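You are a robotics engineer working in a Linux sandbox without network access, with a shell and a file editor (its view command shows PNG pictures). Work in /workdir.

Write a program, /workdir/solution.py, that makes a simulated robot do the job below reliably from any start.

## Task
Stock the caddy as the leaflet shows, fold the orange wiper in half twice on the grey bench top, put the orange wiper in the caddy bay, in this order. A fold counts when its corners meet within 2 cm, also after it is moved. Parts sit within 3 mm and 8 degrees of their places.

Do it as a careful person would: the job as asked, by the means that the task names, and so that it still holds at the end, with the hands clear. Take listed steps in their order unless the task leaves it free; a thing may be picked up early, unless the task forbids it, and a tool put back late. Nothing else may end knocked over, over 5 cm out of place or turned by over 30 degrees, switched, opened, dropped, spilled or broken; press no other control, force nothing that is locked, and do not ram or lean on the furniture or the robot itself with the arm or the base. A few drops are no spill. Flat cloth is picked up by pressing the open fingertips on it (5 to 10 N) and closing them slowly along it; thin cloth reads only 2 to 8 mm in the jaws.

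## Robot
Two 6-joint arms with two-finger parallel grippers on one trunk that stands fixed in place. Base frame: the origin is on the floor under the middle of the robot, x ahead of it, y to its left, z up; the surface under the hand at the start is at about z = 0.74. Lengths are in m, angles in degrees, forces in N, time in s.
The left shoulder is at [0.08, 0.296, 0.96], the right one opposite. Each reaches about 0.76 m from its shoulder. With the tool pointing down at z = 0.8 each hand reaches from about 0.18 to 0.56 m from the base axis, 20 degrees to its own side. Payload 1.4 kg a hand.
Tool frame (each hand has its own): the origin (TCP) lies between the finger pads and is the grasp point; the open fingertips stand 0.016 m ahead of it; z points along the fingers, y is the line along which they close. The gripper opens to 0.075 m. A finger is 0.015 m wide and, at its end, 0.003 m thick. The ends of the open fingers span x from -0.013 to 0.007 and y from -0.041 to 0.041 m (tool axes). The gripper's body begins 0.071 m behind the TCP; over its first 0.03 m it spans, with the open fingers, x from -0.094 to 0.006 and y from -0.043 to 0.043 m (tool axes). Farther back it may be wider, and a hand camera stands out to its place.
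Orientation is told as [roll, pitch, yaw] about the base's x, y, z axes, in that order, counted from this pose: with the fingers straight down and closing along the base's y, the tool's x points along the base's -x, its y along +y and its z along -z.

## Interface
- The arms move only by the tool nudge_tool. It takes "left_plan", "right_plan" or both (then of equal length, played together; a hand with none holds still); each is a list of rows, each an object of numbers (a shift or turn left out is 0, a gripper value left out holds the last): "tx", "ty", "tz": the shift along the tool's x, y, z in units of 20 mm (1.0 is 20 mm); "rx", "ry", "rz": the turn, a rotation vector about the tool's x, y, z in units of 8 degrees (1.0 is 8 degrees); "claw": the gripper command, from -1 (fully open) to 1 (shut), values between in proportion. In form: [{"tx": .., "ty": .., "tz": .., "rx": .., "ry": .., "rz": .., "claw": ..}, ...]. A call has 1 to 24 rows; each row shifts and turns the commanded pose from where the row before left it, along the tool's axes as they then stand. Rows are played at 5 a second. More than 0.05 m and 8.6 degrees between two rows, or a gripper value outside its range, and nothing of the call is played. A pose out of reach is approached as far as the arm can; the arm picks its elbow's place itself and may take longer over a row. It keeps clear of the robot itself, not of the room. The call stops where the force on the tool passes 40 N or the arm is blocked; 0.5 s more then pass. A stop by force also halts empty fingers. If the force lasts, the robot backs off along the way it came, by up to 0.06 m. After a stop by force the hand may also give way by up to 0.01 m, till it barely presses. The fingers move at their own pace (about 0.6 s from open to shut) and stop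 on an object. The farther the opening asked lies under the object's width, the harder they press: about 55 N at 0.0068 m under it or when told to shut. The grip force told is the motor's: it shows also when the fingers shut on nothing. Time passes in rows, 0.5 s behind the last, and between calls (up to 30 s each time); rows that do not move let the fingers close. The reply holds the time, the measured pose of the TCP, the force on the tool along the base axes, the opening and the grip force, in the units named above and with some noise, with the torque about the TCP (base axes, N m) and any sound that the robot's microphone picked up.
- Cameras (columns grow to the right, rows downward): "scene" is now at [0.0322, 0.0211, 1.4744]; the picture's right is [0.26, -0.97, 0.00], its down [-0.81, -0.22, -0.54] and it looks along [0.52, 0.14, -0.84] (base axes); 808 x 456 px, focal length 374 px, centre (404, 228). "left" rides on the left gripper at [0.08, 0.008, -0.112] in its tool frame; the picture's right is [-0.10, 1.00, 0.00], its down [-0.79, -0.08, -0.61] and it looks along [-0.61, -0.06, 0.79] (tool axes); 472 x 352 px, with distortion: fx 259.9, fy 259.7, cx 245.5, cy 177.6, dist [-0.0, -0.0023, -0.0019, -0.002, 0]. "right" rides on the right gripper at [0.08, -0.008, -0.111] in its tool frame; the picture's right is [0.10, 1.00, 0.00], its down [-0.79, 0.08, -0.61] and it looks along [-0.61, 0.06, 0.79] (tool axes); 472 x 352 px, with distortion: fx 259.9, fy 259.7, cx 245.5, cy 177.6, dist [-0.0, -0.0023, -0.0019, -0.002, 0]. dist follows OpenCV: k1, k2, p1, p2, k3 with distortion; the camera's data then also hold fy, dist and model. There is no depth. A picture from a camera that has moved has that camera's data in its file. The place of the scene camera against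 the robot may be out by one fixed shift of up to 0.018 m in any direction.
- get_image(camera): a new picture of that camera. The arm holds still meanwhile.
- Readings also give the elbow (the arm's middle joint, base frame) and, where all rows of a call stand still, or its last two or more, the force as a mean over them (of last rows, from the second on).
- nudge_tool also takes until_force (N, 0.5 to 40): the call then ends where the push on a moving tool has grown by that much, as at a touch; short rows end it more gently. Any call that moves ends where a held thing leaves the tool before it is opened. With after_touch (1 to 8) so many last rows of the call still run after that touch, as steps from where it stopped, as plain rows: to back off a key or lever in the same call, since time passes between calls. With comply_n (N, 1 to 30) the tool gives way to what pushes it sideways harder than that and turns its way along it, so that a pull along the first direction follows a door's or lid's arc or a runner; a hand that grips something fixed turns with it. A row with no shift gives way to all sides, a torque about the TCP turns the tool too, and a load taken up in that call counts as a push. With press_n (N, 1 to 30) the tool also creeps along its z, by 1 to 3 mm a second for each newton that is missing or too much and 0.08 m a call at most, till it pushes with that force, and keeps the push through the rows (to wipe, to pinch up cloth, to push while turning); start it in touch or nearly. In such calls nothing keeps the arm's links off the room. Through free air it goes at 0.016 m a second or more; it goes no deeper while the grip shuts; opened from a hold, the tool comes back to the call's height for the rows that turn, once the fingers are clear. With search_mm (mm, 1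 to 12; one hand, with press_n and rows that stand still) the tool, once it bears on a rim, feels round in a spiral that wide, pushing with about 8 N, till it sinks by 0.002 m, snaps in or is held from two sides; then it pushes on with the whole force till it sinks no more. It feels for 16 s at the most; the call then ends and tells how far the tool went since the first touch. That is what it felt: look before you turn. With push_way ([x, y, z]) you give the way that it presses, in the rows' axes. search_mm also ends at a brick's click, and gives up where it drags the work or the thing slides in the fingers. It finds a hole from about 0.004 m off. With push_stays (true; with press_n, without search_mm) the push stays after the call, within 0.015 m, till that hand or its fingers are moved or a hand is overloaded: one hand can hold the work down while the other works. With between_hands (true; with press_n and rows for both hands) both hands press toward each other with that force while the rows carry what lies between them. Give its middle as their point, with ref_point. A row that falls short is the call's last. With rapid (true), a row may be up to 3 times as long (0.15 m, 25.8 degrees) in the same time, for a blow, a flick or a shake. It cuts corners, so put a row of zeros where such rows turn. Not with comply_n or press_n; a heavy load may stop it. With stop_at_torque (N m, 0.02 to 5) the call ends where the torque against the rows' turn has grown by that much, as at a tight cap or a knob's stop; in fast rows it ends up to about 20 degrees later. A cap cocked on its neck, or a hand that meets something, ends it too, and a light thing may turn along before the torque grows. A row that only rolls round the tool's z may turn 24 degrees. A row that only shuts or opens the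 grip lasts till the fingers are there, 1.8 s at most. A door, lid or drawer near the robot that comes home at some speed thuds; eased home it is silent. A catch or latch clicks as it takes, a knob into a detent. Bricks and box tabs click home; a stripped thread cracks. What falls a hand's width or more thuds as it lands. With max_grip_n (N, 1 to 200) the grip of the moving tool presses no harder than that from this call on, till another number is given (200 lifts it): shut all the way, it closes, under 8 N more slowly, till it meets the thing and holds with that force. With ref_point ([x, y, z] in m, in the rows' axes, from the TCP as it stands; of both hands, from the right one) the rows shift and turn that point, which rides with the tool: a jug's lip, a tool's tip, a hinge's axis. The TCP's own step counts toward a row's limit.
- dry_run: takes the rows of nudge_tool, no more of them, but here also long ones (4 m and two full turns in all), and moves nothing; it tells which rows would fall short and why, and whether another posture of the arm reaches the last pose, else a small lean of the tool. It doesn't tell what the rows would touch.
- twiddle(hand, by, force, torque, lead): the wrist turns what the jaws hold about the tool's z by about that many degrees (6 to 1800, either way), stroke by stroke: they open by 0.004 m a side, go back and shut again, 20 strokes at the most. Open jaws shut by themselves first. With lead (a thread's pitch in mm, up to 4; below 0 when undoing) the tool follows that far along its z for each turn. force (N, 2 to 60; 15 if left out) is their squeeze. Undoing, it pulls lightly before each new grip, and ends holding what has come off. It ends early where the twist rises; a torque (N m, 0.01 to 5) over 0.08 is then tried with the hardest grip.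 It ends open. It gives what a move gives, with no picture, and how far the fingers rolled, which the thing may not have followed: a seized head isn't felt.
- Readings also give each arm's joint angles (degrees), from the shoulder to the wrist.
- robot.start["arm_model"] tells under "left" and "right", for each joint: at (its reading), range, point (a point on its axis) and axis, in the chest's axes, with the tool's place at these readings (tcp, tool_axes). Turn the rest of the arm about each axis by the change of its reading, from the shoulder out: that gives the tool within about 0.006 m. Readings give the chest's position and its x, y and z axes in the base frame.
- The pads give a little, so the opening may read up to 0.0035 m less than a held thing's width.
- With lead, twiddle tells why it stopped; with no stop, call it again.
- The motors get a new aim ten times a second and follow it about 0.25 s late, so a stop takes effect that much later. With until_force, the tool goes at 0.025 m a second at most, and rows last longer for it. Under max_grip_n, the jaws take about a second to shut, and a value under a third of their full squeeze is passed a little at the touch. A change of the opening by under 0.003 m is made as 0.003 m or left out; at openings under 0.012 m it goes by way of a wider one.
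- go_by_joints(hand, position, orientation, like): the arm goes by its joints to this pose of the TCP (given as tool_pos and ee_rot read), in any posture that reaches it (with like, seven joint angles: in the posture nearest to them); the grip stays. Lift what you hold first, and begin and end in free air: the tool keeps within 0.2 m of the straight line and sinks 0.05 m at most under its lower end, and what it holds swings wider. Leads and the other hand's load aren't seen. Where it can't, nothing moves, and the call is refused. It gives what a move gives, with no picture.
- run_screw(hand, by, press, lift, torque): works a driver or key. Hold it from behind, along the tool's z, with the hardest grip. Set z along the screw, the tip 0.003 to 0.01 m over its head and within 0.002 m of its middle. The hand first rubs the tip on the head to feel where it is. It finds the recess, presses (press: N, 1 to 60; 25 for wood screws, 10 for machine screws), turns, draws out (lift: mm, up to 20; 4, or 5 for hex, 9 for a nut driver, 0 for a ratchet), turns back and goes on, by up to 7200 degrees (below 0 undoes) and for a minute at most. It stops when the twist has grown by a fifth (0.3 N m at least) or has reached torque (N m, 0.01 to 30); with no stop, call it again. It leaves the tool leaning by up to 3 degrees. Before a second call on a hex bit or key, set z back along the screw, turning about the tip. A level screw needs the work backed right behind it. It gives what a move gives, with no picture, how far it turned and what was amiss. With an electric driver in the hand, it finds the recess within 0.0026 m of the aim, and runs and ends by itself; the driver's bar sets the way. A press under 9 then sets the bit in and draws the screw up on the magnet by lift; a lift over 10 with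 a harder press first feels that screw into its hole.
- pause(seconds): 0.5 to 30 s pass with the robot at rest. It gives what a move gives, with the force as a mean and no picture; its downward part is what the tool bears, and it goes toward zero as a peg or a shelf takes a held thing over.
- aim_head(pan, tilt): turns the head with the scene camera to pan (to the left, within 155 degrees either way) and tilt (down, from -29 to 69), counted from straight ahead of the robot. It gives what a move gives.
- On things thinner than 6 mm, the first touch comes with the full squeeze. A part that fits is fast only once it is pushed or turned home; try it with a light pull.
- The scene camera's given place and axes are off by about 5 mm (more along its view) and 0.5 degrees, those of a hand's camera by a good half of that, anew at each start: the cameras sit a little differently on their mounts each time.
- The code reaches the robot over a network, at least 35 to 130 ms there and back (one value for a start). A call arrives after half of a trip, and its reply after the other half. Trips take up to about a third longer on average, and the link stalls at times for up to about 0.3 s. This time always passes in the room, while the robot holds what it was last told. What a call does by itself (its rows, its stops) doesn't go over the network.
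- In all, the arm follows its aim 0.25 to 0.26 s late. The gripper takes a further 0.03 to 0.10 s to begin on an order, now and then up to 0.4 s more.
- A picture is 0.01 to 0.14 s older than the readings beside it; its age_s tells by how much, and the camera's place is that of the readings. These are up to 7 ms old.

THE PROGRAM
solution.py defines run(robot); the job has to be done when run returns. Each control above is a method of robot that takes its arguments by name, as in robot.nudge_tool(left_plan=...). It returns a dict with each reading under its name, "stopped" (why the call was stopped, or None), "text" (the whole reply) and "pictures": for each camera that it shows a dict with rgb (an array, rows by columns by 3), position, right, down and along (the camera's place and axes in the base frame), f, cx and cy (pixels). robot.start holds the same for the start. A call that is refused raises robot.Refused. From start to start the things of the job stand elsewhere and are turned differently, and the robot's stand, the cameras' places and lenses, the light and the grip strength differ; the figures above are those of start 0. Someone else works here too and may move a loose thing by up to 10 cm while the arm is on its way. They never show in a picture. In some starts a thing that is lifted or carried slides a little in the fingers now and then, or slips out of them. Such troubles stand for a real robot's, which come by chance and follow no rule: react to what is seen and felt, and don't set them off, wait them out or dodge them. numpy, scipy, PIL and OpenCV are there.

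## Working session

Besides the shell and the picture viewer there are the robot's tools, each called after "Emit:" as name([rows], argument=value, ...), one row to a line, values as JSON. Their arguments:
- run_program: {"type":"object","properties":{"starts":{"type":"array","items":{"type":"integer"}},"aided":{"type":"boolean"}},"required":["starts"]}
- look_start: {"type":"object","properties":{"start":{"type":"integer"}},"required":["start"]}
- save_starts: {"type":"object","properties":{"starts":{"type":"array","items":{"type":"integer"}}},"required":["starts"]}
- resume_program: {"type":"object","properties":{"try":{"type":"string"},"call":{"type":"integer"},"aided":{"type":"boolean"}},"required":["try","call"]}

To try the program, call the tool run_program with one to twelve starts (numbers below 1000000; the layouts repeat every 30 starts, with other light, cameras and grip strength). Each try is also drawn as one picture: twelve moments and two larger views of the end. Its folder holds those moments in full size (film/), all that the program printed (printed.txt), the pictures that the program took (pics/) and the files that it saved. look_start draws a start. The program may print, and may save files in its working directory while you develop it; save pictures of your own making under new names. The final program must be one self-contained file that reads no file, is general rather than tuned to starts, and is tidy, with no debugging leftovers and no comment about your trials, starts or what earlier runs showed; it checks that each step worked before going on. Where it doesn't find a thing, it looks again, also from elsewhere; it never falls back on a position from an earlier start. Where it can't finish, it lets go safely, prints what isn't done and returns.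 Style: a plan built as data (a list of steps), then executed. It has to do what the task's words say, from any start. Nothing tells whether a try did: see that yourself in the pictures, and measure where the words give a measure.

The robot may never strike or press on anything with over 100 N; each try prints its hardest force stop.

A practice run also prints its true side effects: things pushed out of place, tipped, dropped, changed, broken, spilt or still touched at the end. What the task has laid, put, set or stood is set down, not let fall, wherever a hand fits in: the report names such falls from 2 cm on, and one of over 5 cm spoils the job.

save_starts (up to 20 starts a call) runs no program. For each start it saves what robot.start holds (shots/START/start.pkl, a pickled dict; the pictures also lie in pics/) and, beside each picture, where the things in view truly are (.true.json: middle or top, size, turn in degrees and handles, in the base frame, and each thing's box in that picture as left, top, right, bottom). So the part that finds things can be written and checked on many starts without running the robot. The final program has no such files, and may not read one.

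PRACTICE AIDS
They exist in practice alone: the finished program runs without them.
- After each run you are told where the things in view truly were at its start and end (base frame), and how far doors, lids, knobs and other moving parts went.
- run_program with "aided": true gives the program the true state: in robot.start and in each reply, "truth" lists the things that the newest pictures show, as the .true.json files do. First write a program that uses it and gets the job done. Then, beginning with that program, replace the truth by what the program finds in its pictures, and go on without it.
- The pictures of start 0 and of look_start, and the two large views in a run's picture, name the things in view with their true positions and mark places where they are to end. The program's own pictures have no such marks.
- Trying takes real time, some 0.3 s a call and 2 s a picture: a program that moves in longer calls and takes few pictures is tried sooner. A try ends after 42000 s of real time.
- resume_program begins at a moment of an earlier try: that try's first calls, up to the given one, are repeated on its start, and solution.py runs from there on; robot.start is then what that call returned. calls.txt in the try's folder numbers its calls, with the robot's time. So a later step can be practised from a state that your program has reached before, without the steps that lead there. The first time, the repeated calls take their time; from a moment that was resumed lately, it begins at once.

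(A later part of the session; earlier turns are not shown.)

```bash
cd /workdir/dev; X="offset\|touch\|] start\|wiper start" ./L.sh 025_start25 6 0.7 | head -70
```

```text
[c1 t123.0] chosen [((7.5), -17, ([ 0.3845, -0.1391,  0.742 ]), [20, 40]), ((3.3), -10, ([ 0.4082, -0.3615,  0.742 ]), [0, 0])]
[c11 t142.6] pinched left [ 0.0069 -0.0107  0.0014] [-1.53  1.58  6.05] 0.0019
[c13 t151.4] pinched right [ 0.003   0.0031 -0.0036] [-0.59  0.47  7.96] 0.0024
[c15 t152.7] {'left': 0.0019, 'right': 0.0024}
[c17 t158.7] span 0.1957 2.0 1.2
[c18 t159.9] span 0.2038 2.9 1.2
[c19 t161.1] span 0.2059 4.8 1.2
[c20 t161.1] wiper hanging [[0.165, -0.105, 0.779], [0.204, -0.123, 1.047], [0.223, -0.351, 1.059], [0.191, -0.383, 0.789]] 0.14 1.065 sides [0.28  0.272 0.229 0.274]
[c30 t182.5] flat 0.0844 [([0.26, -0.392], 97, [0.2, 0.212], (0.003)), ([0.539, -0.38], 85, [0.284, 0.156], (0.004)), ([0.525, -0.089], 95, [0.292, 0.292], (0.002)), ([0.234, -0.1], 89, [0.24, 0.292], (0.003))]
[c30 t182.5] wiper flat [[0.234, -0.102, 0.744], [0.527, -0.089, 0.743], [0.539, -0.38, 0.741], [0.261, -0.393, 0.741]] 0.96 0.758 sides [0.292 0.293 0.291 0.279]
[c30 t182.5] flat fold1 err [0.2925 0.291 ] all 0.4131
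[c30 t182.5] chosen [((1.0), -88, ([ 0.3797, -0.1047,  0.742 ]), [15, 0]), ((3.1), -88, ([ 0.3991, -0.3764,  0.742 ]), [0, 0])]
[c32 t188.0] hem left [ 0.5242 -0.0949  0.742 ] [ 0.224  -0.1042  0.742 ] 0.3004232938223861
[c33 t188.0] hem right [ 0.5324 -0.3866  0.742 ] [ 0.251  -0.3994  0.742 ] 0.2816167142613075
[c40 t199.3] pinched left [ 0.0035 -0.0037  0.0015] [-0.47  1.01  5.82] 0.0024
[c43 t206.4] pinched right [ 0.0043  0.0016 -0.0038] [-1.58 -0.49  5.96] 0.0019
[c45 t207.6] {'left': 0.0024, 'right': 0.0019}
[c47 t211.7] wiper hanging [[0.461, -0.088, 0.778], [0.499, -0.091, 0.769], [0.493, -0.379, 0.779], [0.484, -0.376, 0.781]] 0.12 0.925 sides [0.289 0.039 0.288 0.01 ]
[c49 t216.1] wiper laid1 [[0.411, -0.07, 0.743], [0.432, -0.077, 0.741], [0.444, -0.368, 0.741], [0.429, -0.366, 0.741]] 0.49 0.784 sides [0.297 0.023 0.292 0.015]
[c49 t216.1] laid1 fold1 err [0.0229 0.0151] all 0.3004
[c54 t222.9] fold1 0.044 [([0.301, -0.376], 86, [0.14, 0.304], (0.001)), ([0.445, -0.367], 94, [0.256, 0.148], (0.003)), ([0.431, -0.078], 108, [0.096, 0.248], (0.001)), ([0.283, -0.08], 87, [0.304, 0.128], (0.002))]
[c54 t222.9] wiper fold1 [[0.411, -0.07, 0.742], [0.432, -0.078, 0.741], [0.445, -0.368, 0.741], [0.43, -0.365, 0.741]] 0.52 0.757 sides [0.296 0.023 0.291 0.015]
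[c54 t222.9] fold1 fold1 err [0.0231 0.0153] all 0.3005
[c54 t222.9] chosen [((0.3), 3, ([ 0.3649, -0.2253,  0.742 ]), [0, 0])]
[c56 t226.8] ends [([ 0.4268, -0.0846,  0.742 ]), ([ 0.4422, -0.3683,  0.742 ])] [([ 0.4309, -0.0782,  0.742 ]), ([ 0.2826, -0.08  ,  0.742 ]), ([ 0.3011, -0.3759,  0.742 ]), ([ 0.445 , -0.3672,  0.742 ])]
[c63 t240.7] pinched right [ 0.0022  0.002  -0.0025] [-0.7  -0.55  5.92] 0.0019
[c65 t242.0] {'right': 0.0019}
[c67 t244.9] wiper hanging [[0.291, -0.177, 0.741], [0.432, -0.298, 0.769], [0.436, -0.316, 0.77], [0.417, -0.363, 0.742]] 0.22 0.916 sides [0.225 0.187 0.019 0.058]
[c69 t249.1] wiper laid2 [[0.286, -0.178, 0.744], [0.436, -0.25, 0.741], [0.458, -0.244, 0.741], [0.379, -0.337, 0.743]] 0.32 0.789 sides [0.184 0.167 0.022 0.122]
[c69 t249.1] laid2 fold1 err [0.1667 0.1218] all 0.1839
[c73 t254.4] fold2 0.0276 [([0.381, -0.338], 92, [0.092, 0.084], (0.005)), ([0.442, -0.274], 125, [0.032, 0.084], (0.0)), ([0.458, -0.24], 116, [0.14, 0.032], (0.001)), ([0.444, -0.101], 84, [0.104, 0.144], (0.005)), ([0.284, -0.1
[c73 t254.4] wiper fold2 [[0.286, -0.178, 0.744], [0.436, -0.25, 0.741], [0.46, -0.244, 0.741], [0.379, -0.337, 0.743]] 0.34 0.789 sides [0.184 0.167 0.024 0.123]
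[c73 t254.4] fold2 fold1 err [0.1667 0.1231] all 0.1857
```

View /workdir/view/v.png

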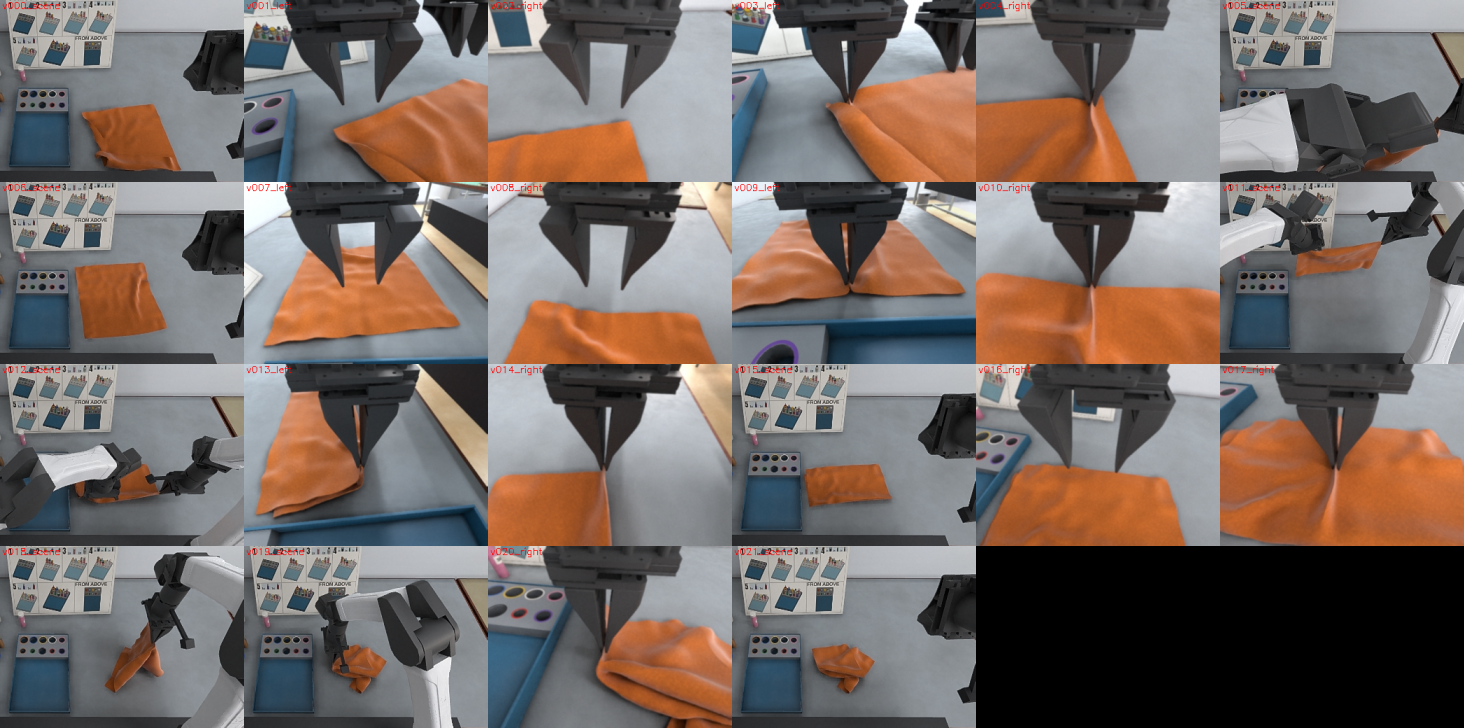

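```bash
cd /workdir/dev
sed -n '94,96p;117,121p' ../runs/025_start25/calls.txt
cat > c7.py <<'E'
def test(rig,room,name,place,heading,opening,force,shift=0.0,roll=0.0,h='right',lean=0,lift=0.03):
    pose=at_tip(np.array([place[0],place[1],WIPER_Z]),tool_axes(heading,lean,roll)); arm=rig.arms[h]
    travel(rig,room,{h:shifted(pose,0.04*UP)},height=BENCH_Z+0.06,opening=opening)
    touch_down(rig,{h:pose}); rig.look(h); way=level(heading+90)*shift
    for _ in range(3):
        if not rig.sweep({h:way*arm.opening/opening},arm.opening,0,press_n=force,push_way=(-arm.read[2,:3]).tolist()): break
    dbg('TEST',name,'open',arm.opening,tip_of(arm.pose)-tip_of(pose),arm.force); 
    rig.lift_off([h],0.02+lift); rig.look(h); W(name); dbg('   lifted',arm.opening)
    touch_down(rig,{h:at_tip(at_height(tip_of(arm.pose),WIPER_Z),pose[:3,:3])})
    rig.sweep({h:-way-0.003*UP},0.003,opening); rig.lift_off([h],0.04)
def run(robot):
    rig,caddy=dev_setup(robot,park=False); room=dev_room(caddy)
    test(rig,room,'short along 5mm',(0.36,-0.3685),-86,0.036,8)
    test(rig,room,'interior 18N',(0.36,-0.20),3,0.036,18)
    test(rig,room,'crease along',(0.302,-0.27),3,0.036,8)
    test(rig,room,'short across pinned',(0.39,-0.36),4,0.05,10,shift=0.03,roll=3)
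    test(rig,room,'interior 70',(0.37,-0.20),3,0.07,5)
    travel(rig,room,{'right':park_pose('right')}); rig.look('scene')
E
python3 build.py c7.py 25
```

```text
94 182.5 s nudge_tool
95 182.5 s get_image
96 188.0 s nudge_tool
117 217.4 s nudge_tool
118 222.9 s nudge_tool
119 222.9 s get_image
120 226.8 s nudge_tool
121 226.8 s get_image
```

Emit:
resume_program(try="025_start25", call=119, aided=true)

```text
start 25: the program ran to its end; ended at 336 s after 77 calls; force stops 0; side effects: none; picture: runs/026_start25/film.png
truly, at the start (base frame, m): oil bottle middle [0.507, 0.265, 0.784], turned -85.0 degrees; spirit bottle middle [0.41, 0.229, 0.778], turned -69.0 degrees; grease pot middle [0.462, 0.385, 0.764], turned 4.0 degrees; polish bottle middle [0.58, 0.252, 0.774], turned -128.0 degrees; swab tube middle [0.555, 0.142, 0.78], turned 46.0 degrees; brass brush middle [0.453, 0.217, 0.781], turned -90.0 degrees; go gauge middle [0.301, 0.254, 0.773], turned -85.0 degrees; loupe middle [0.197, 0.29, 0.761], turned 62.0 degrees; no-go gauge middle [0.254, 0.328, 0.773], turned -67.0 degrees; bristle brush middle [0.225, 0.215, 0.781], turned -93.0 degrees; orange wiper middle [0.373, -0.197, 0.763], its own corners [[0.375, -0.222, 0.741], [0.304, -0.263, 0.741], [0.411, -0.177, 0.748], [0.425, -0.092, 0.741]], 23% lying open; grey bench top top [0.498, -0.16, 0.74], turned -90.0 degrees; caddy bay top [0.298, 0.055, 0.744], turned -90.0 degrees; care caddy middle [0.348, 0.055, 0.752], turned -90.0 degrees; leaflet middle [0.707, -0.02, 0.873], turned -88.0 degrees
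truly, at the end (base frame, m): oil bottle middle [0.507, 0.265, 0.784], turned -85.0 degrees; spirit bottle middle [0.41, 0.229, 0.778], turned -69.0 degrees; grease pot middle [0.462, 0.385, 0.764], turned 4.0 degrees; polish bottle middle [0.58, 0.252, 0.774], turned -128.0 degrees; swab tube middle [0.555, 0.142, 0.78], turned 46.0 degrees; brass brush middle [0.453, 0.217, 0.781], turned -90.0 degrees; go gauge middle [0.301, 0.254, 0.773], turned -85.0 degrees; loupe middle [0.197, 0.29, 0.761], turned 62.0 degrees; no-go gauge middle [0.254, 0.328, 0.773], turned -67.0 degrees; bristle brush middle [0.225, 0.215, 0.781], turned -93.0 degrees; orange wiper middle [0.36, -0.215, 0.745], its own corners [[0.4, -0.065, 0.741], [0.429, -0.11, 0.742], [0.461, -0.309, 0.741], [0.43, -0.342, 0.749]], 46% lying open; grey bench top top [0.498, -0.16, 0.74], turned -90.0 degrees; caddy bay top [0.298, 0.055, 0.744], turned -90.0 degrees
```

```bash
cd /workdir/dev; X="offset\|touch\|] start\|wiper start" ./L.sh 026_start25 6 0.7 | head -70
```

```text
[c8 t237.2] TEST short along 5mm open 0.0 [ 0.0053  0.     -0.0028] [-1.34 -0.33  7.2 ]
[c10 t238.4] wiper short along 5mm [[0.411, -0.071, 0.742], [0.438, -0.084, 0.741], [0.437, -0.372, 0.743], [0.431, -0.365, 0.742]] 0.51 0.757 sides [0.295 0.03  0.288 0.009]
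[c10 t238.4]    lifted 0.0
[c24 t258.9] TEST interior 18N open 0.0019 [ 0.0014  0.002  -0.004 ] [-0.81 -0.88 14.57]
[c26 t260.1] wiper interior 18N [[0.411, -0.071, 0.742], [0.435, -0.097, 0.741], [0.449, -0.35, 0.741], [0.431, -0.363, 0.743]] 0.49 0.768 sides [0.293 0.035 0.254 0.022]
[c26 t260.1]    lifted 0.0019
[c37 t276.9] TEST crease along open 0.0022 [ 0.0019 -0.0013 -0.002 ] [-0.35 -0.32  7.7 ]
[c39 t278.1] wiper crease along [[0.402, -0.077, 0.742], [0.428, -0.108, 0.741], [0.427, -0.35, 0.742], [0.419, -0.361, 0.743]] 0.45 0.79 sides [0.284 0.04  0.241 0.014]
[c39 t278.1]    lifted 0.0022
[c52 t297.2] TEST short across pinned open 0.0024 [-0.0008  0.0121 -0.0026] [-0.4  -3.4   9.75]
[c54 t298.4] wiper short across pinned [[0.402, -0.077, 0.742], [0.428, -0.107, 0.741], [0.425, -0.334, 0.78], [0.409, -0.336, 0.778]] 0.45 0.782 sides [0.261 0.04  0.23  0.016]
[c54 t298.4]    lifted 0.0022
[c68 t321.2] TEST interior 70 open 0.0022 [ 0.0002  0.0021 -0.0019] [0.   0.01 5.42]
[c70 t322.4] wiper interior 70 [[0.402, -0.077, 0.741], [0.424, -0.139, 0.744], [0.455, -0.321, 0.741], [0.421, -0.355, 0.748]] 0.46 0.804 sides [0.279 0.066 0.184 0.049]
[c70 t322.4]    lifted 0.0022
```

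View /workdir/view/v.png

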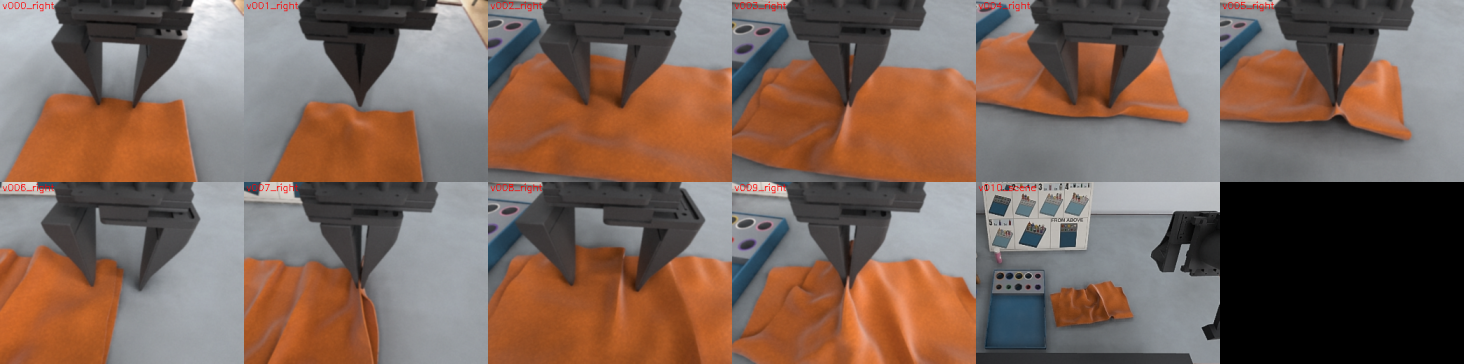

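```bash
cd /workdir/dev
cat > c8.py <<'E'
exec_=None
def FE(tag):
    c=W(tag); d=lambda i,j:np.linalg.norm(c[i]-c[j]); dbg(tag,'fold1 err',np.round(min([d(0,1),d(2,3)],[d(0,3),d(1,2)],key=max),4),'all',round(max(d(i,j) for i in range(4) for j in range(i)),4))
def survey(rig,tag):
    o=Outline(rig.look('scene')); dbg(tag,round(o.area,4),[(np.round(c.point[:2],3).tolist(),round(c.angle),c.lengths.tolist(),round(c.blunt,3)) for c in o.corners]); FE(tag); return o
def scrape(rig,room,h,o,edge,inward,inset=0.020,outside=0.012,force=8,roll=3,lead=0.012):
    arm=rig.arms[h]; opening=inset+outside; way=level(inward)
    heading=min((inward-90,inward+90),key=lambda a:abs(wrapped(a-heading_of(edge-arm_root(h))))); sgn=np.sign(level(heading+90)@way)
    pose=pinch_poses(room,h,Pinch(edge+way*(inset-outside)/2,heading,opening))[0][1]
    pose=at_tip(carry(pose,FINGER_END),Rotation.from_rotvec(level(heading)*roll*sgn,degrees=True).as_matrix()@pose[:3,:3])
    travel(rig,room,{h:shifted(pose,0.04*UP)},opening=opening)
    seen=Outline(rig.look(h)); near=seen.points[seen.sure&(np.linalg.norm(np.cross(seen.points-edge,way),axis=1)<0.04)&(np.linalg.norm(seen.points-edge,axis=1)<0.06)]
    off=np.median((near-edge)@way); dbg('edge off',off,len(near)); pose=shifted(pose,way*off)
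    touch_down(rig,{h:pose}); rig.look(h); t0=tip_of(arm.pose)
    for _ in range(3):
        if not rig.sweep({h:way*(opening/2+lead)*arm.opening/opening},arm.opening,0,press_n=force,push_way=(-arm.read[2,:3]).tolist()): break
    dbg('scraped',arm.opening,'moved',tip_of(arm.pose)-t0,'from edge',(tip_of(arm.pose)-edge)@way-off,arm.force); rig.look(h); W('scraped')
    rig.lift_off([h],0.04); dbg('lifted',arm.opening); return pose
def run(robot):
    rig,caddy=dev_setup(robot,park=False); room=dev_room(caddy); cx,cy=caddy[:2,3]; h='right'
    o=survey(rig,'strip'); q=[o.corner_near(o.farthest(a)) for a in (45,135,-135,-45)]
    left,right=(q[0]+q[1])/2,(q[2]+q[3])/2; way=unit(left-right); inward=heading_of(way)
    pose=scrape(rig,room,h,o,right,inward)
    end=left-way*0.018; peak=(left+right)/2+UP*0.115; t=tips(rig)[h]
    pe=pinch_poses(room,h,Pinch(end,inward-90))[0][1]
    lead_wiper(rig,room,{h:line(t,peak,4)},{h:pe},step=0.02); rig.look('scene'); rig.look(h); W('peak')
    lead_wiper(rig,room,{h:line(peak,end+UP*0.035,4)},{h:pe},step=0.02); rig.look('scene'); rig.look(h); W('over')
    rig.move(h,shifted(pe,0.012*UP),step=0.01); rig.settle({h:shifted(pe,0.012*UP)},0.002); rig.look(h); W('down')
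    rig.sweep({h:way*0.02+0.01*UP},0.003,0.04); rig.look(h); W('opened')
    travel(rig,room,{h:park_pose(h)}); o=survey(rig,'fold2')
    h='left'; q=[o.farthest(a) for a in (45,135,-135,-45)]; edge=(q[0]+q[1])/2; edge[1]=np.median(o.points[(abs(o.points[:,0]-edge[0])<0.04)&(o.points[:,1]>o.middle[1]),1])
    pose=scrape(rig,room,h,o,edge,inward+180,inset=0.025,roll=6)
    end=carry(caddy,BAY_MIDDLE+[0,0.075-0.022,BAY_Z+0.004]); pe=pinch_poses(room,h,Pinch(end,0))[0][1]
    lay_wiper(rig,room,{h:pe},90,0.15,drag=0.04); rig.look(h); FE('inbay')
    rig.sweep({h:level(90)*0.012+0.01*UP},0.005,0.04); rig.look(h)
    travel(rig,room,{h:park_pose(h)}); survey(rig,'end')
E
python3 build.py c8.py 25
```

```text
(no output)
```

Emit:
resume_program(try="025_start25", call=119, aided=true)

```text
start 25: the program ran to its end; ended at 250 s after 23 calls; force stops 0; side effects: none; picture: runs/027_start25/film.png
truly, at the start (base frame, m): oil bottle middle [0.507, 0.265, 0.784], turned -85.0 degrees; spirit bottle middle [0.41, 0.229, 0.778], turned -69.0 degrees; grease pot middle [0.462, 0.385, 0.764], turned 4.0 degrees; polish bottle middle [0.58, 0.252, 0.774], turned -128.0 degrees; swab tube middle [0.555, 0.142, 0.78], turned 46.0 degrees; brass brush middle [0.453, 0.217, 0.781], turned -90.0 degrees; go gauge middle [0.301, 0.254, 0.773], turned -85.0 degrees; loupe middle [0.197, 0.29, 0.761], turned 62.0 degrees; no-go gauge middle [0.254, 0.328, 0.773], turned -67.0 degrees; bristle brush middle [0.225, 0.215, 0.781], turned -93.0 degrees; orange wiper middle [0.373, -0.197, 0.763], its own corners [[0.375, -0.222, 0.741], [0.304, -0.263, 0.741], [0.411, -0.177, 0.748], [0.425, -0.092, 0.741]], 23% lying open; grey bench top top [0.498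, -0.16, 0.74], turned -90.0 degrees; caddy bay top [0.298, 0.055, 0.744], turned -90.0 degrees; care caddy middle [0.348, 0.055, 0.752], turned -90.0 degrees; leaflet middle [0.707, -0.02, 0.873], turned -88.0 degrees
truly, at the end (base frame, m): oil bottle middle [0.507, 0.265, 0.784], turned -85.0 degrees; spirit bottle middle [0.41, 0.229, 0.778], turned -69.0 degrees; grease pot middle [0.462, 0.385, 0.764], turned 4.0 degrees; polish bottle middle [0.58, 0.252, 0.774], turned -128.0 degrees; swab tube middle [0.555, 0.142, 0.78], turned 46.0 degrees; brass brush middle [0.453, 0.217, 0.781], turned -90.0 degrees; go gauge middle [0.301, 0.254, 0.773], turned -85.0 degrees; loupe middle [0.197, 0.29, 0.761], turned 62.0 degrees; no-go gauge middle [0.254, 0.328, 0.773], turned -67.0 degrees; bristle brush middle [0.225, 0.215, 0.781], turned -93.0 degrees; orange wiper middle [0.374, -0.159, 0.747], its own corners [[0.408, -0.057, 0.742], [0.431, -0.063, 0.741], [0.428, -0.062, 0.747], [0.474, -0.26, 0.741]], 34% lying open; grey bench top top [0.498, -0.16, 0.74], turned -90.0 degrees; caddy bay top [0.298, 0.055, 0.744], turned -90.0 degrees
```

```bash
cd /workdir/dev; X="offset\|touch\|] start\|wiper start" ./L.sh 027_start25 6 0.7 | head -70
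```

```text
[c1 t222.9] strip 0.044 [([0.301, -0.376], 86, [0.144, 0.304], (0.001)), ([0.445, -0.367], 93, [0.256, 0.148], (0.003)), ([0.431, -0.078], 108, [0.1, 0.24], (0.001)), ([0.283, -0.08], 87, [0.304, 0.128], (0.002))]
[c1 t222.9] wiper strip [[0.411, -0.07, 0.742], [0.432, -0.078, 0.741], [0.445, -0.368, 0.741], [0.43, -0.365, 0.741]] 0.52 0.757 sides [0.296 0.023 0.291 0.015]
[c1 t222.9] strip fold1 err [0.0231 0.0153] all 0.3005
[c3 t227.4] edge off -0.005004586312280009 79
[c8 t234.2] scraped 0.0016 moved [0.0012 0.0167 0.002 ] from edge 0.020676778331666416 [-0.02 -1.96  9.12]
[c9 t234.2] wiper scraped [[0.411, -0.07, 0.742], [0.433, -0.078, 0.741], [0.442, -0.368, 0.75], [0.431, -0.365, 0.743]] 0.51 0.757 sides [0.296 0.024 0.291 0.013]
[c10 t235.3] lifted 0.0016
[c13 t238.4] wiper peak [[0.411, -0.07, 0.742], [0.433, -0.078, 0.741], [0.413, -0.191, 0.862], [0.429, -0.364, 0.743]] 0.43 0.876 sides [0.295 0.024 0.167 0.21 ]
[c16 t240.9] wiper over [[0.411, -0.07, 0.742], [0.433, -0.078, 0.741], [0.426, -0.096, 0.804], [0.468, -0.275, 0.741]] 0.34 0.804 sides [0.213 0.024 0.066 0.194]
[c19 t243.0] wiper down [[0.411, -0.07, 0.742], [0.433, -0.077, 0.743], [0.429, -0.081, 0.767], [0.468, -0.275, 0.741]] 0.34 0.778 sides [0.213 0.024 0.025 0.199]
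[c21 t246.0] wiper opened [[0.411, -0.07, 0.742], [0.433, -0.077, 0.741], [0.431, -0.074, 0.747], [0.468, -0.275, 0.741]] 0.34 0.777 sides [0.213 0.024 0.007 0.204]
[c23 t250.1] fold2 0.0294 [([0.433, -0.303], 107, [0.052, 0.148], (0.001)), ([0.468, -0.274], 100, [0.064, 0.052], (0.003)), ([0.431, -0.074], 101, [0.152, 0.168], (0.003)), ([0.283, -0.08], 88, [0.136, 0.148], (0.001))]
[c23 t250.1] wiper fold2 [[0.411, -0.07, 0.742], [0.433, -0.077, 0.741], [0.43, -0.075, 0.747], [0.468, -0.275, 0.741]] 0.34 0.777 sides [0.213 0.024 0.007 0.203]
[c23 t250.1] fold2 fold1 err [0.0238 0.2034] all 0.2135
[c23 t250.1] Traceback (most recent call last):
  File "solution.py", line 1617, in run
    try: _run(Rec(robot))
         ~~~~^^^^^^^^^^^^
  File "solution.py", line 1609, in run
    pose=scrape(rig,room,h,o,edge,inward+180,inset=0.025,roll=6)
  File "solution.py", line 1586, in scrape
    pose=pinch_poses(room,h,Pinch(edge+way*(inset-outside)/2,heading,opening))[0][1]
         ~~~~~~~~~~~~~~~~~~~~~~~~~~~~~~~~~~~~~~~~~~~~~~~~~~~~~~~~~~~~~~~~~~~~~^^^
IndexError: list index out of range
```

View /workdir/view/v.png

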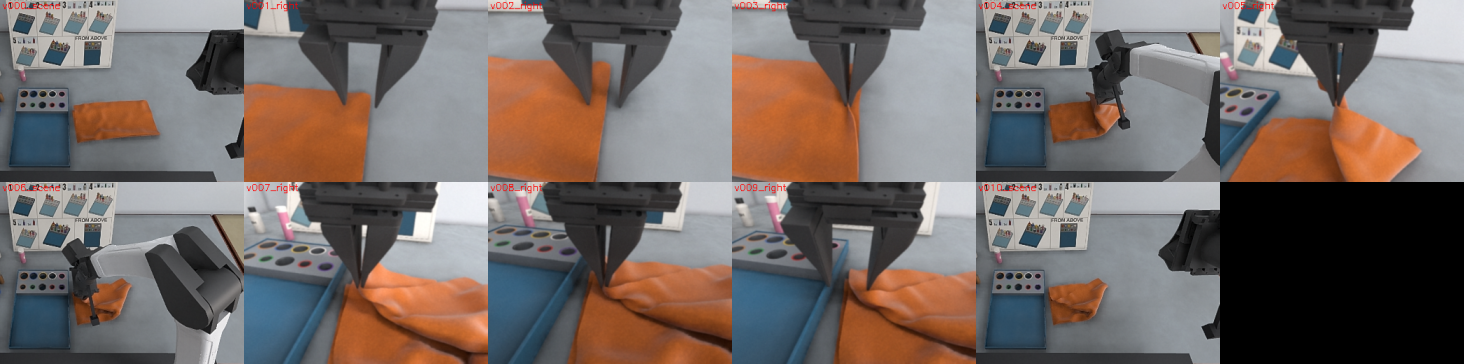

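```bash
cd /workdir/dev; python3 - <<'E'
s=open('c8.py').read()
s=s[:s.index('def run')]
s=s.replace("travel(rig,room,{h:shifted(pose,0.04*UP)},opening=opening)","travel(rig,room,{h:shifted(pose,0.04*UP)},height=BENCH_Z+0.06,opening=opening)").replace("rig.look(h); W('scraped')","rig.look(h)").replace("rig.look(h); t0=","t0=")
open('c8lib.py','w').write(s)
s+='''
def run(robot):
    rig,caddy=dev_setup(robot,park=False); room=dev_room(caddy); cx,cy=caddy[:2,3]; h='right'
    o=survey(rig,'strip'); q=[o.corner_near(o.farthest(a)) for a in (45,135,-135,-45)]
    left,right=(q[0]+q[1])/2,(q[2]+q[3])/2; way=unit(left-right); inward=heading_of(way)
    for roll,inset,force in ((10,0.025,8),(16,0.03,8),(7,0.03,8),(24,0.03,8),(10,0.025,5),(12,0.035,12)):
        dbg('TEST',roll,inset,force)
        pose=scrape(rig,room,h,o,right,inward,inset=inset,roll=roll,force=force); rig.push(h,0.02*UP); rig.look(h); W('up')
        rig.move(h,shifted(pose,0.006*UP-way*0.004),step=0.02); rig.sweep({h:-way*0.02+0.015*UP},0.003,0.04); rig.lift_off([h],0.03)
'''
open('c9.py','w').write(s)
E
python3 build.py c9.py 25
```

```text
(no output)
```

Emit:
resume_program(try="025_start25", call=119, aided=true)

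```text
start 25: the program ran to its end; ended at 331 s after 86 calls; force stops 0; side effects: none; picture: runs/028_start25/film.png
truly, at the start (base frame, m): oil bottle middle [0.507, 0.265, 0.784], turned -85.0 degrees; spirit bottle middle [0.41, 0.229, 0.778], turned -69.0 degrees; grease pot middle [0.462, 0.385, 0.764], turned 4.0 degrees; polish bottle middle [0.58, 0.252, 0.774], turned -128.0 degrees; swab tube middle [0.555, 0.142, 0.78], turned 46.0 degrees; brass brush middle [0.453, 0.217, 0.781], turned -90.0 degrees; go gauge middle [0.301, 0.254, 0.773], turned -85.0 degrees; loupe middle [0.197, 0.29, 0.761], turned 62.0 degrees; no-go gauge middle [0.254, 0.328, 0.773], turned -67.0 degrees; bristle brush middle [0.225, 0.215, 0.781], turned -93.0 degrees; orange wiper middle [0.373, -0.197, 0.763], its own corners [[0.375, -0.222, 0.741], [0.304, -0.263, 0.741], [0.411, -0.177, 0.748], [0.425, -0.092, 0.741]], 23% lying open; grey bench top top [0.498, -0.16, 0.74], turned -90.0 degrees; caddy bay top [0.298, 0.055, 0.744], turned -90.0 degrees; care caddy middle [0.348, 0.055, 0.752], turned -90.0 degrees; leaflet middle [0.707, -0.02, 0.873], turned -88.0 degrees
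truly, at the end (base frame, m): oil bottle middle [0.507, 0.265, 0.784], turned -85.0 degrees; spirit bottle middle [0.41, 0.229, 0.778], turned -69.0 degrees; grease pot middle [0.462, 0.385, 0.764], turned 4.0 degrees; polish bottle middle [0.58, 0.252, 0.774], turned -128.0 degrees; swab tube middle [0.555, 0.142, 0.78], turned 46.0 degrees; brass brush middle [0.453, 0.217, 0.781], turned -90.0 degrees; go gauge middle [0.301, 0.254, 0.773], turned -85.0 degrees; loupe middle [0.197, 0.29, 0.761], turned 62.0 degrees; no-go gauge middle [0.254, 0.328, 0.773], turned -67.0 degrees; bristle brush middle [0.225, 0.215, 0.781], turned -93.0 degrees; orange wiper middle [0.367, -0.218, 0.743], its own corners [[0.408, -0.058, 0.742], [0.437, -0.078, 0.741], [0.441, -0.366, 0.741], [0.44, -0.348, 0.742]], 52% lying open; grey bench top top [0.498, -0.16, 0.74], turned -90.0 degrees; caddy bay top [0.298, 0.055, 0.744], turned -90.0 degrees; care caddy middle [0.348, 0.055, 0.752], turned -90.0 degrees
```

```bash
cd /workdir/dev; X="offset\|touch\|] strip\|wiper str\|lifted" C=130 ./L.sh 028_start25 6 0.7 1 | head -70
```

```text
[c1 t222.9] TEST 10 0.025 8
[c3 t227.1] edge off -0.004404387236178169 71
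[c9 t235.5] scraped 0.0051 moved [ 0.0044  0.0083 -0.0014] from edge 0.01403355327386124 [ 0.61 -4.8   9.32]
[c13 t237.9] wiper up [[0.411, -0.07, 0.742], [0.433, -0.078, 0.741], [0.434, -0.361, 0.781], [0.43, -0.361, 0.742]] 0.5 0.785 sid
[c16 t243.1] TEST 16 0.03 8
[c18 t245.6] edge off -0.005669079708344376 62
[c23 t253.7] scraped 0.0065 moved [ 0.0059  0.0139 -0.0072] from edge 0.022576523947324588 [ 0.93 -4.62  8.81]
[c27 t256.1] wiper up [[0.411, -0.07, 0.742], [0.435, -0.081, 0.741], [0.428, -0.353, 0.789], [0.429, -0.357, 0.742]] 0.5 0.789 si
[c30 t261.2] TEST 7 0.03 8
[c32 t263.7] edge off -0.0052369220624295405 80
[c38 t272.7] scraped 0.0019 moved [ 0.0025  0.0132 -0.002 ] from edge 0.02080282258865051 [ 0.63 -4.44  8.78]
[c42 t274.5] wiper up [[0.411, -0.07, 0.742], [0.436, -0.082, 0.741], [0.433, -0.347, 0.794], [0.43, -0.364, 0.743]] 0.5 0.795 sid
[c45 t279.6] TEST 24 0.03 8
[c47 t282.1] edge off -0.008252747265107671 61
[c51 t289.2] scraped 0.0019 moved [ 0.0018  0.0211 -0.0063] from edge 0.030728873472409872 [ 1.1  -4.5   9.27]
[c55 t291.0] wiper up [[0.411, -0.07, 0.742], [0.436, -0.082, 0.741], [0.421, -0.359, 0.781], [0.428, -0.358, 0.742]] 0.5 0.794 si
[c58 t296.3] TEST 10 0.025 5
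[c60 t298.8] edge off -0.008331114875593496 65
[c64 t305.6] scraped 0.0019 moved [ 0.0031  0.0136 -0.0027] from edge 0.01962125128590147 [ 0.83 -3.98  6.68]
[c68 t307.5] wiper up [[0.411, -0.071, 0.742], [0.438, -0.088, 0.741], [0.43, -0.354, 0.799], [0.429, -0.362, 0.742]] 0.5 0.803 si
[c71 t312.6] TEST 12 0.035 12
[c73 t315.2] edge off -0.011958757919770809 63
[c79 t324.2] scraped 0.0019 moved [-0.0004  0.0141 -0.0055] from edge 0.02444145092417106 [-0.24 -5.53 12.74]
[c83 t326.1] wiper up [[0.411, -0.071, 0.742], [0.439, -0.092, 0.741], [0.415, -0.352, 0.793], [0.43, -0.358, 0.741]] 0.49 0.793 s
```

View /workdir/view/v.png

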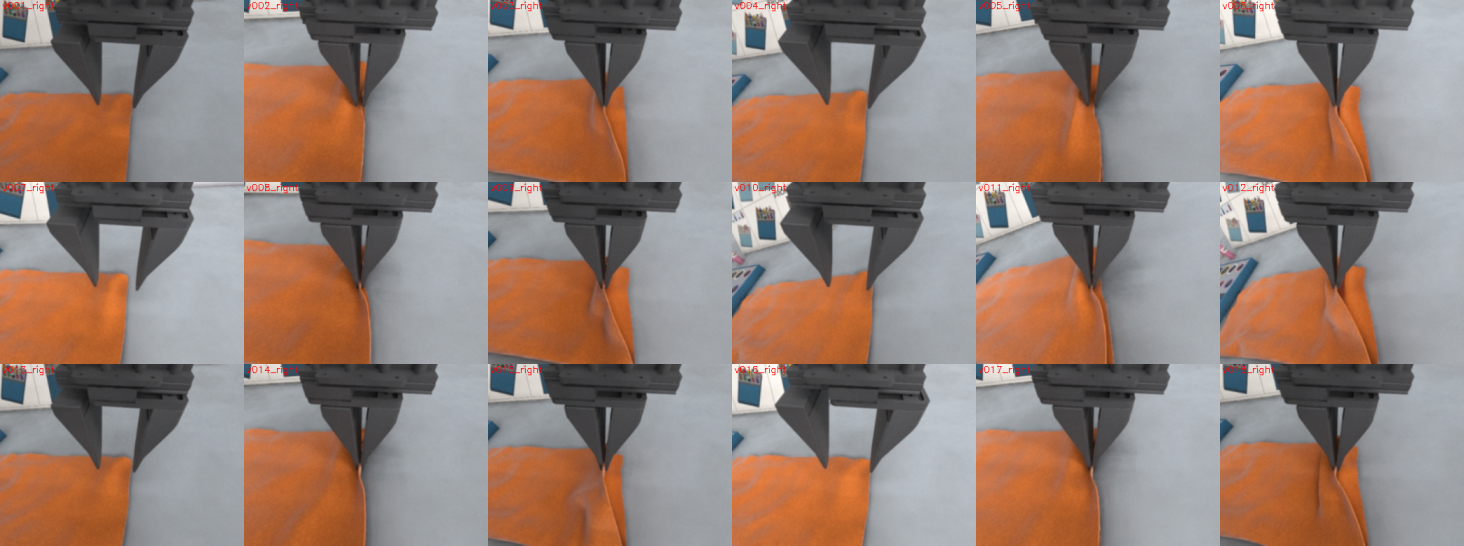

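```bash
cd /workdir/dev
python3 - <<'E'
s=open('c8lib.py').read()
s+='''
def press_close(rig,h,shift,force=8):
    arm=rig.arms[h]; o0=arm.opening
    for _ in range(3):
        if not rig.sweep({h:shift*arm.opening/o0},arm.opening,0,press_n=force,push_way=(-arm.read[2,:3]).tolist()): break
def slide_top(rig,room,h,place,by):
    pose=pinch_poses(room,h,Pinch(place,0,0.075))[0][1]
    travel(rig,room,{h:shifted(pose,0.03*UP)},opening=0.075); touch_down(rig,{h:pose}); t0=tips(rig)[h]
    rig.push(h,-0.004*UP)
    for _ in range(4):
        rest=by-(tips(rig)[h]-t0); rest[2]=0
        if np.linalg.norm(rest)>0.002: rig.push(h,rest,step=0.005)
    dbg('slid',tips(rig)[h]-t0,rig.arms[h].force); rig.move(h,shifted(rig.arms[h].pose,0.03*UP)); W('slid')
def run(robot):
    rig,caddy=dev_setup(robot,park=False); room=dev_room(caddy); cx,cy=caddy[:2,3]
    o=survey(rig,'strip'); q=[o.corner_near(o.farthest(a)) for a in (45,135,-135,-45)]
    O,N=(q[1]+q[2])/2,(q[0]+q[3])/2; way=unit(N-O)
    slide_top(rig,room,'right',O+way*0.045,-way*0.028)
    travel(rig,room,{'right':park_pose('right')})
    o=survey(rig,'strip'); q=[o.corner_near(o.farthest(a)) for a in (45,135,-135,-45)]
    O,N=(q[1]+q[2])/2,(q[0]+q[3])/2; way=unit(N-O); hd=heading_of(way)
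    def edge(h,p,way):
        seen=Outline(rig.look(h)); near=seen.points[seen.sure&(np.linalg.norm(np.cross(seen.points-p,way),axis=1)<0.04)&(np.linalg.norm(seen.points-p,axis=1)<0.06)]
        off=np.median((near-p)@way); dbg('edge off',h,off,len(near)); return p+way*off
    h='right'; ax=tool_axes(hd,-10); front=FINGER_END+[-0.011,0,0]
    pr=lambda p:pose_of(p-way*0.004-ax@front,ax)
    travel(rig,room,{h:shifted(pr(N),0.04*UP)},opening=0.04); N=edge(h,N,way)
    touch_down(rig,{h:pr(N)}); rig.look(h); press_close(rig,h,np.zeros(3)); dbg('N',rig.arms[h].opening); rig.look(h); rig.lift_off([h],0.035); W('N')
    h='left'; pl=lambda p:pinch_poses(room,h,Pinch(p+way*0.008,hd-90,0.04))[0][1]
    pose=pl(O); pose=at_tip(carry(pose,FINGER_END),Rotation.from_rotvec(level(hd-90)*5,degrees=True).as_matrix()@tool_axes(hd-90,35)); 
    dbg('gap',balls_apart(balls_at('left',pose),balls_at('right',rig.arms['right'].pose)))
    travel(rig,room,{h:shifted(pose,0.04*UP)},opening=0.04); pose=shifted(pose,edge(h,O,way)-O)
    touch_down(rig,{h:pose}); rig.look(h); t0=tips(rig)[h]; press_close(rig,h,way*0.028); dbg('O',rig.arms[h].opening,tips(rig)[h]-t0); rig.look(h); rig.lift_off([h],0.035); W('O')
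    t=tips(rig); goal=np.array([0,cy-0.16-t['left'][1],0])
    ends={h:at_tip(at_height(t[h]+goal,WIPER_Z),rig.arms[h].pose[:3,:3]) for h in SIDE}
    lay_wiper(rig,room,ends,90,0.14,drag=0.04); FE('laid2'); rig.look('left'); rig.look('right')
    let_go(rig,room,SIDE,0.02); survey(rig,'fold2')
    travel(rig,room,{'right':tool_pose([0.36,cy-0.24,0.86],0,0)},opening=0.075); rig.look('right')
'''
open('c10.py','w').write(s)
E
python3 build.py c10.py 25
```

```text
(no output)
```

Emit:
resume_program(try="025_start25", call=119, aided=true)

```text
start 25: the program ran to its end; ended at 260 s after 25 calls; force stops 0; side effects: press wiper is still touched; picture: runs/029_start25/film.png
truly, at the start (base frame, m): oil bottle middle [0.507, 0.265, 0.784], turned -85.0 degrees; spirit bottle middle [0.41, 0.229, 0.778], turned -69.0 degrees; grease pot middle [0.462, 0.385, 0.764], turned 4.0 degrees; polish bottle middle [0.58, 0.252, 0.774], turned -128.0 degrees; swab tube middle [0.555, 0.142, 0.78], turned 46.0 degrees; brass brush middle [0.453, 0.217, 0.781], turned -90.0 degrees; go gauge middle [0.301, 0.254, 0.773], turned -85.0 degrees; loupe middle [0.197, 0.29, 0.761], turned 62.0 degrees; no-go gauge middle [0.254, 0.328, 0.773], turned -67.0 degrees; bristle brush middle [0.225, 0.215, 0.781], turned -93.0 degrees; orange wiper middle [0.373, -0.197, 0.763], its own corners [[0.375, -0.222, 0.741], [0.304, -0.263, 0.741], [0.411, -0.177, 0.748], [0.425, -0.092, 0.741]], 23% lying open; grey bench top top [0.498, -0.16, 0.74], turned -90.0 degrees; caddy bay top [0.298, 0.055, 0.744], turned -90.0 degrees; care caddy middle [0.348, 0.055, 0.752], turned -90.0 degrees; leaflet middle [0.707, -0.02, 0.873], turned -88.0 degrees
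truly, at the end (base frame, m): oil bottle middle [0.507, 0.265, 0.784], turned -85.0 degrees; polish bottle middle [0.58, 0.252, 0.774], turned -128.0 degrees; swab tube middle [0.555, 0.142, 0.78], turned 46.0 degrees; brass brush middle [0.453, 0.217, 0.781], turned -90.0 degrees; loupe middle [0.197, 0.29, 0.761], turned 62.0 degrees; bristle brush middle [0.225, 0.215, 0.781], turned -93.0 degrees; orange wiper middle [0.365, -0.212, 0.744], its own corners [[0.408, -0.057, 0.742], [0.436, -0.096, 0.741], [0.461, -0.32, 0.741], [0.439, -0.351, 0.743]], 49% lying open; grey bench top top [0.498, -0.16, 0.74], turned -90.0 degrees; caddy bay top [0.298, 0.055, 0.744], turned -90.0 degrees; care caddy middle [0.348, 0.055, 0.752], turned -90.0 degrees; leaflet middle [0.707, -0.02, 0.873], turned -88.0 degrees
```

```bash
cd /workdir/dev; X="offset\|touch\|] strip" C=170 ./L.sh 029_start25 5 0.8 1 | head -70
```

```text
[c1 t222.9] wiper strip [[0.411, -0.07, 0.742], [0.432, -0.078, 0.741], [0.445, -0.368, 0.741], [0.43, -0.365, 0.741]] 0.52 0.757 sides [0.296 0.023 0.291 0.015]
[c10 t236.2] slid [-0.0288 -0.0005 -0.001 ] [2.4 0.7 3.5]
[c11 t236.9] wiper slid [[0.411, -0.07, 0.742], [0.421, -0.084, 0.745], [0.431, -0.361, 0.743], [0.429, -0.366, 0.743]] 0.51 0.758 sides [0.297 0.018 0.277 0.005]
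[c13 t241.0] wiper strip [[0.411, -0.07, 0.742], [0.421, -0.084, 0.745], [0.431, -0.361, 0.743], [0.429, -0.366, 0.743]] 0.51 0.758 sides [0.297 0.018 0.277 0.005]
[c15 t245.2] edge off right 6.313020342845326e-05 80
[c22 t254.3] N 0.0024
[c24 t255.3] wiper N [[0.411, -0.07, 0.742], [0.437, -0.11, 0.741], [0.453, -0.335, 0.741], [0.43, -0.365, 0.743]] 0.49 0.76 sides [0.296 0.048 0.225 0.038]
[c24 t255.3] gap 0.010987569987764028
[c24 t255.3] track left 9 340.3
[c25 t259.6] Traceback (most recent call last):
  File "solution.py", line 1637, in run
    try: _run(Rec(robot))
         ~~~~^^^^^^^^^^^^
  File "solution.py", line 1627, in run
    travel(rig,room,{h:shifted(pose,0.04*UP)},opening=0.04); pose=shifted(pose,edge(h,O,way)-O)
  File "solution.py", line 1218, in travel
    follow(rig, room, ways, free_end=False, **options)
  File "solution.py", line 1187, in follow
    raise Trouble(f"a move was cut short ({stopped or 'out of reach'})")
<run_path>.Trouble: a move was cut short (out of reach)
```

View /workdir/view/v.png

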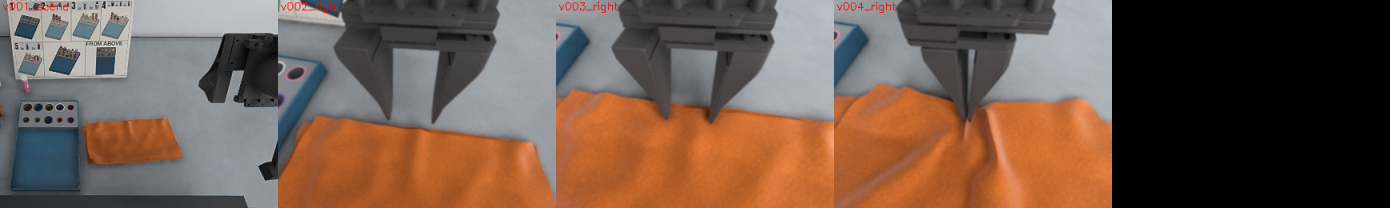

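```bash
cd /workdir/dev; python3 - <<'E'
s=open('c8lib.py').read()
s+='''
def press_close(rig,h,shift,force=8):
    arm=rig.arms[h]; o0=arm.opening
    for _ in range(3):
        if not rig.sweep({h:shift*arm.opening/o0},arm.opening,0,press_n=force,push_way=(-arm.read[2,:3]).tolist()): break
def clip(rig,room,h,edge,way,inset,outside,roll,z=WIPER_Z,lead=0.012):
    arm=rig.arms[h]; opening=inset+outside; inward=heading_of(way)
    heading=min((inward-90,inward+90),key=lambda a:abs(wrapped(a-heading_of(edge-arm_root(h))))); sgn=np.sign(level(heading+90)@way)
    pose=pinch_poses(room,h,Pinch(at_height(edge+way*(inset-outside)/2,z),heading,opening))[0][1]; flat=pose
    pose=at_tip(carry(pose,FINGER_END),Rotation.from_rotvec(level(heading)*roll*sgn,degrees=True).as_matrix()@pose[:3,:3])
    travel(rig,room,{h:shifted(pose,0.04*UP)},opening=opening); touch_down(rig,{h:pose}); rig.look(h); t0=tips(rig)[h]
    press_close(rig,h,way*(opening/2+lead)); dbg('clip',arm.opening,tips(rig)[h]-t0); rig.lift_off([h],0.04); rig.look(h); dbg('lifted',arm.opening); W('clip')
    return heading,sgn
def flip(rig,room,h,start,end,heading,sgn,depth,height):
    way=unit(at_height(end-start,0)); t=tips(rig)[h]; last=at_height(end-way*depth,WIPER_Z); peak=at_height((start+end)/2,BENCH_Z+height)
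    pe=pinch_poses(room,h,Pinch(last,heading))[0][1]
    lead_wiper(rig,room,{h:np.r_[line(t,peak,4),line(peak,last+UP*0.035,4)]},{h:pe},step=0.02)
    rig.move(h,shifted(pe,0.016*UP),step=0.01); rig.settle({h:shifted(pe,0.016*UP)},0.002); rig.look(h)
    rig.sweep({h:way*0.012+0.01*UP},0.003,0.04); travel(rig,room,{h:park_pose(h)}); rig.look('scene'); return W('flipped')
def run(robot):
    rig,caddy=dev_setup(robot,park=False); room=dev_room(caddy); cx,cy=caddy[:2,3]; h='right'
    o=survey(rig,'strip'); q=[o.corner_near(o.farthest(a))+[0,-0.005,0] for a in (45,135,-135,-45)]
    way=unit(q[1]-q[2]); inn=unit(q[3]-q[2]); a,b=q[2]+inn*0.014,q[1]+inn*0.014
    hd,sg=clip(rig,room,h,a,way,0.025,0.012,8); c=flip(rig,room,h,a,b,hd,sg,0.016,0.12)
    K0=(c[0]+c[1])/2
    for k in (2,3):
        way=unit(at_height(K0-c[k],0)); hd,sg=clip(rig,room,h,c[k],way,0.030,0.008,3,z=c[k][2]+0.004); c=flip(rig,room,h,c[k],K0,hd,sg,0.022,0.085)
    FE('end')
'''
open('c11.py','w').write(s)
E
python3 build.py c11.py 25
```

```text
(no output)
```

Emit:
resume_program(try="025_start25", call=119, aided=true)

```text
start 25: the program ran to its end; ended at 265 s after 27 calls; force stops 0; side effects: none; picture: runs/030_start25/film.png
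truly, at the start (base frame, m): oil bottle middle [0.507, 0.265, 0.784], turned -85.0 degrees; spirit bottle middle [0.41, 0.229, 0.778], turned -69.0 degrees; grease pot middle [0.462, 0.385, 0.764], turned 4.0 degrees; polish bottle middle [0.58, 0.252, 0.774], turned -128.0 degrees; swab tube middle [0.555, 0.142, 0.78], turned 46.0 degrees; brass brush middle [0.453, 0.217, 0.781], turned -90.0 degrees; go gauge middle [0.301, 0.254, 0.773], turned -85.0 degrees; loupe middle [0.197, 0.29, 0.761], turned 62.0 degrees; no-go gauge middle [0.254, 0.328, 0.773], turned -67.0 degrees; bristle brush middle [0.225, 0.215, 0.781], turned -93.0 degrees; orange wiper middle [0.373, -0.197, 0.763], its own corners [[0.375, -0.222, 0.741], [0.304, -0.263, 0.741], [0.411, -0.177, 0.748], [0.425, -0.092, 0.741]], 23% lying open; grey bench top top [0.498, -0.16, 0.74], turned -90.0 degrees; caddy bay top [0.298, 0.055, 0.744], turned -90.0 degrees; care caddy middle [0.348, 0.055, 0.752], turned -90.0 degrees; leaflet middle [0.707, -0.02, 0.873], turned -88.0 degrees
truly, at the end (base frame, m): oil bottle middle [0.507, 0.265, 0.784], turned -85.0 degrees; spirit bottle middle [0.41, 0.229, 0.778], turned -69.0 degrees; grease pot middle [0.462, 0.385, 0.764], turned 4.0 degrees; polish bottle middle [0.58, 0.252, 0.774], turned -128.0 degrees; swab tube middle [0.555, 0.142, 0.78], turned 46.0 degrees; brass brush middle [0.453, 0.217, 0.781], turned -90.0 degrees; go gauge middle [0.301, 0.254, 0.773], turned -85.0 degrees; loupe middle [0.197, 0.29, 0.761], turned 62.0 degrees; no-go gauge middle [0.254, 0.328, 0.773], turned -67.0 degrees; bristle brush middle [0.225, 0.215, 0.781], turned -93.0 degrees; orange wiper middle [0.35, -0.142, 0.749], its own corners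 [[0.409, -0.058, 0.742], [0.429, -0.062, 0.742], [0.403, -0.14, 0.75], [0.301, -0.224, 0.749]], 28% lying open; grey bench top top [0.498, -0.16, 0.74], turned -90.0 degrees; caddy bay top [0.298, 0.055, 0.744], turned -90.0 degrees; care caddy middle [0.348, 0.055, 0.752], turned -90.0 degrees; leaflet middle [0.707, -0.02, 0.873], turned -88.0 degrees
```

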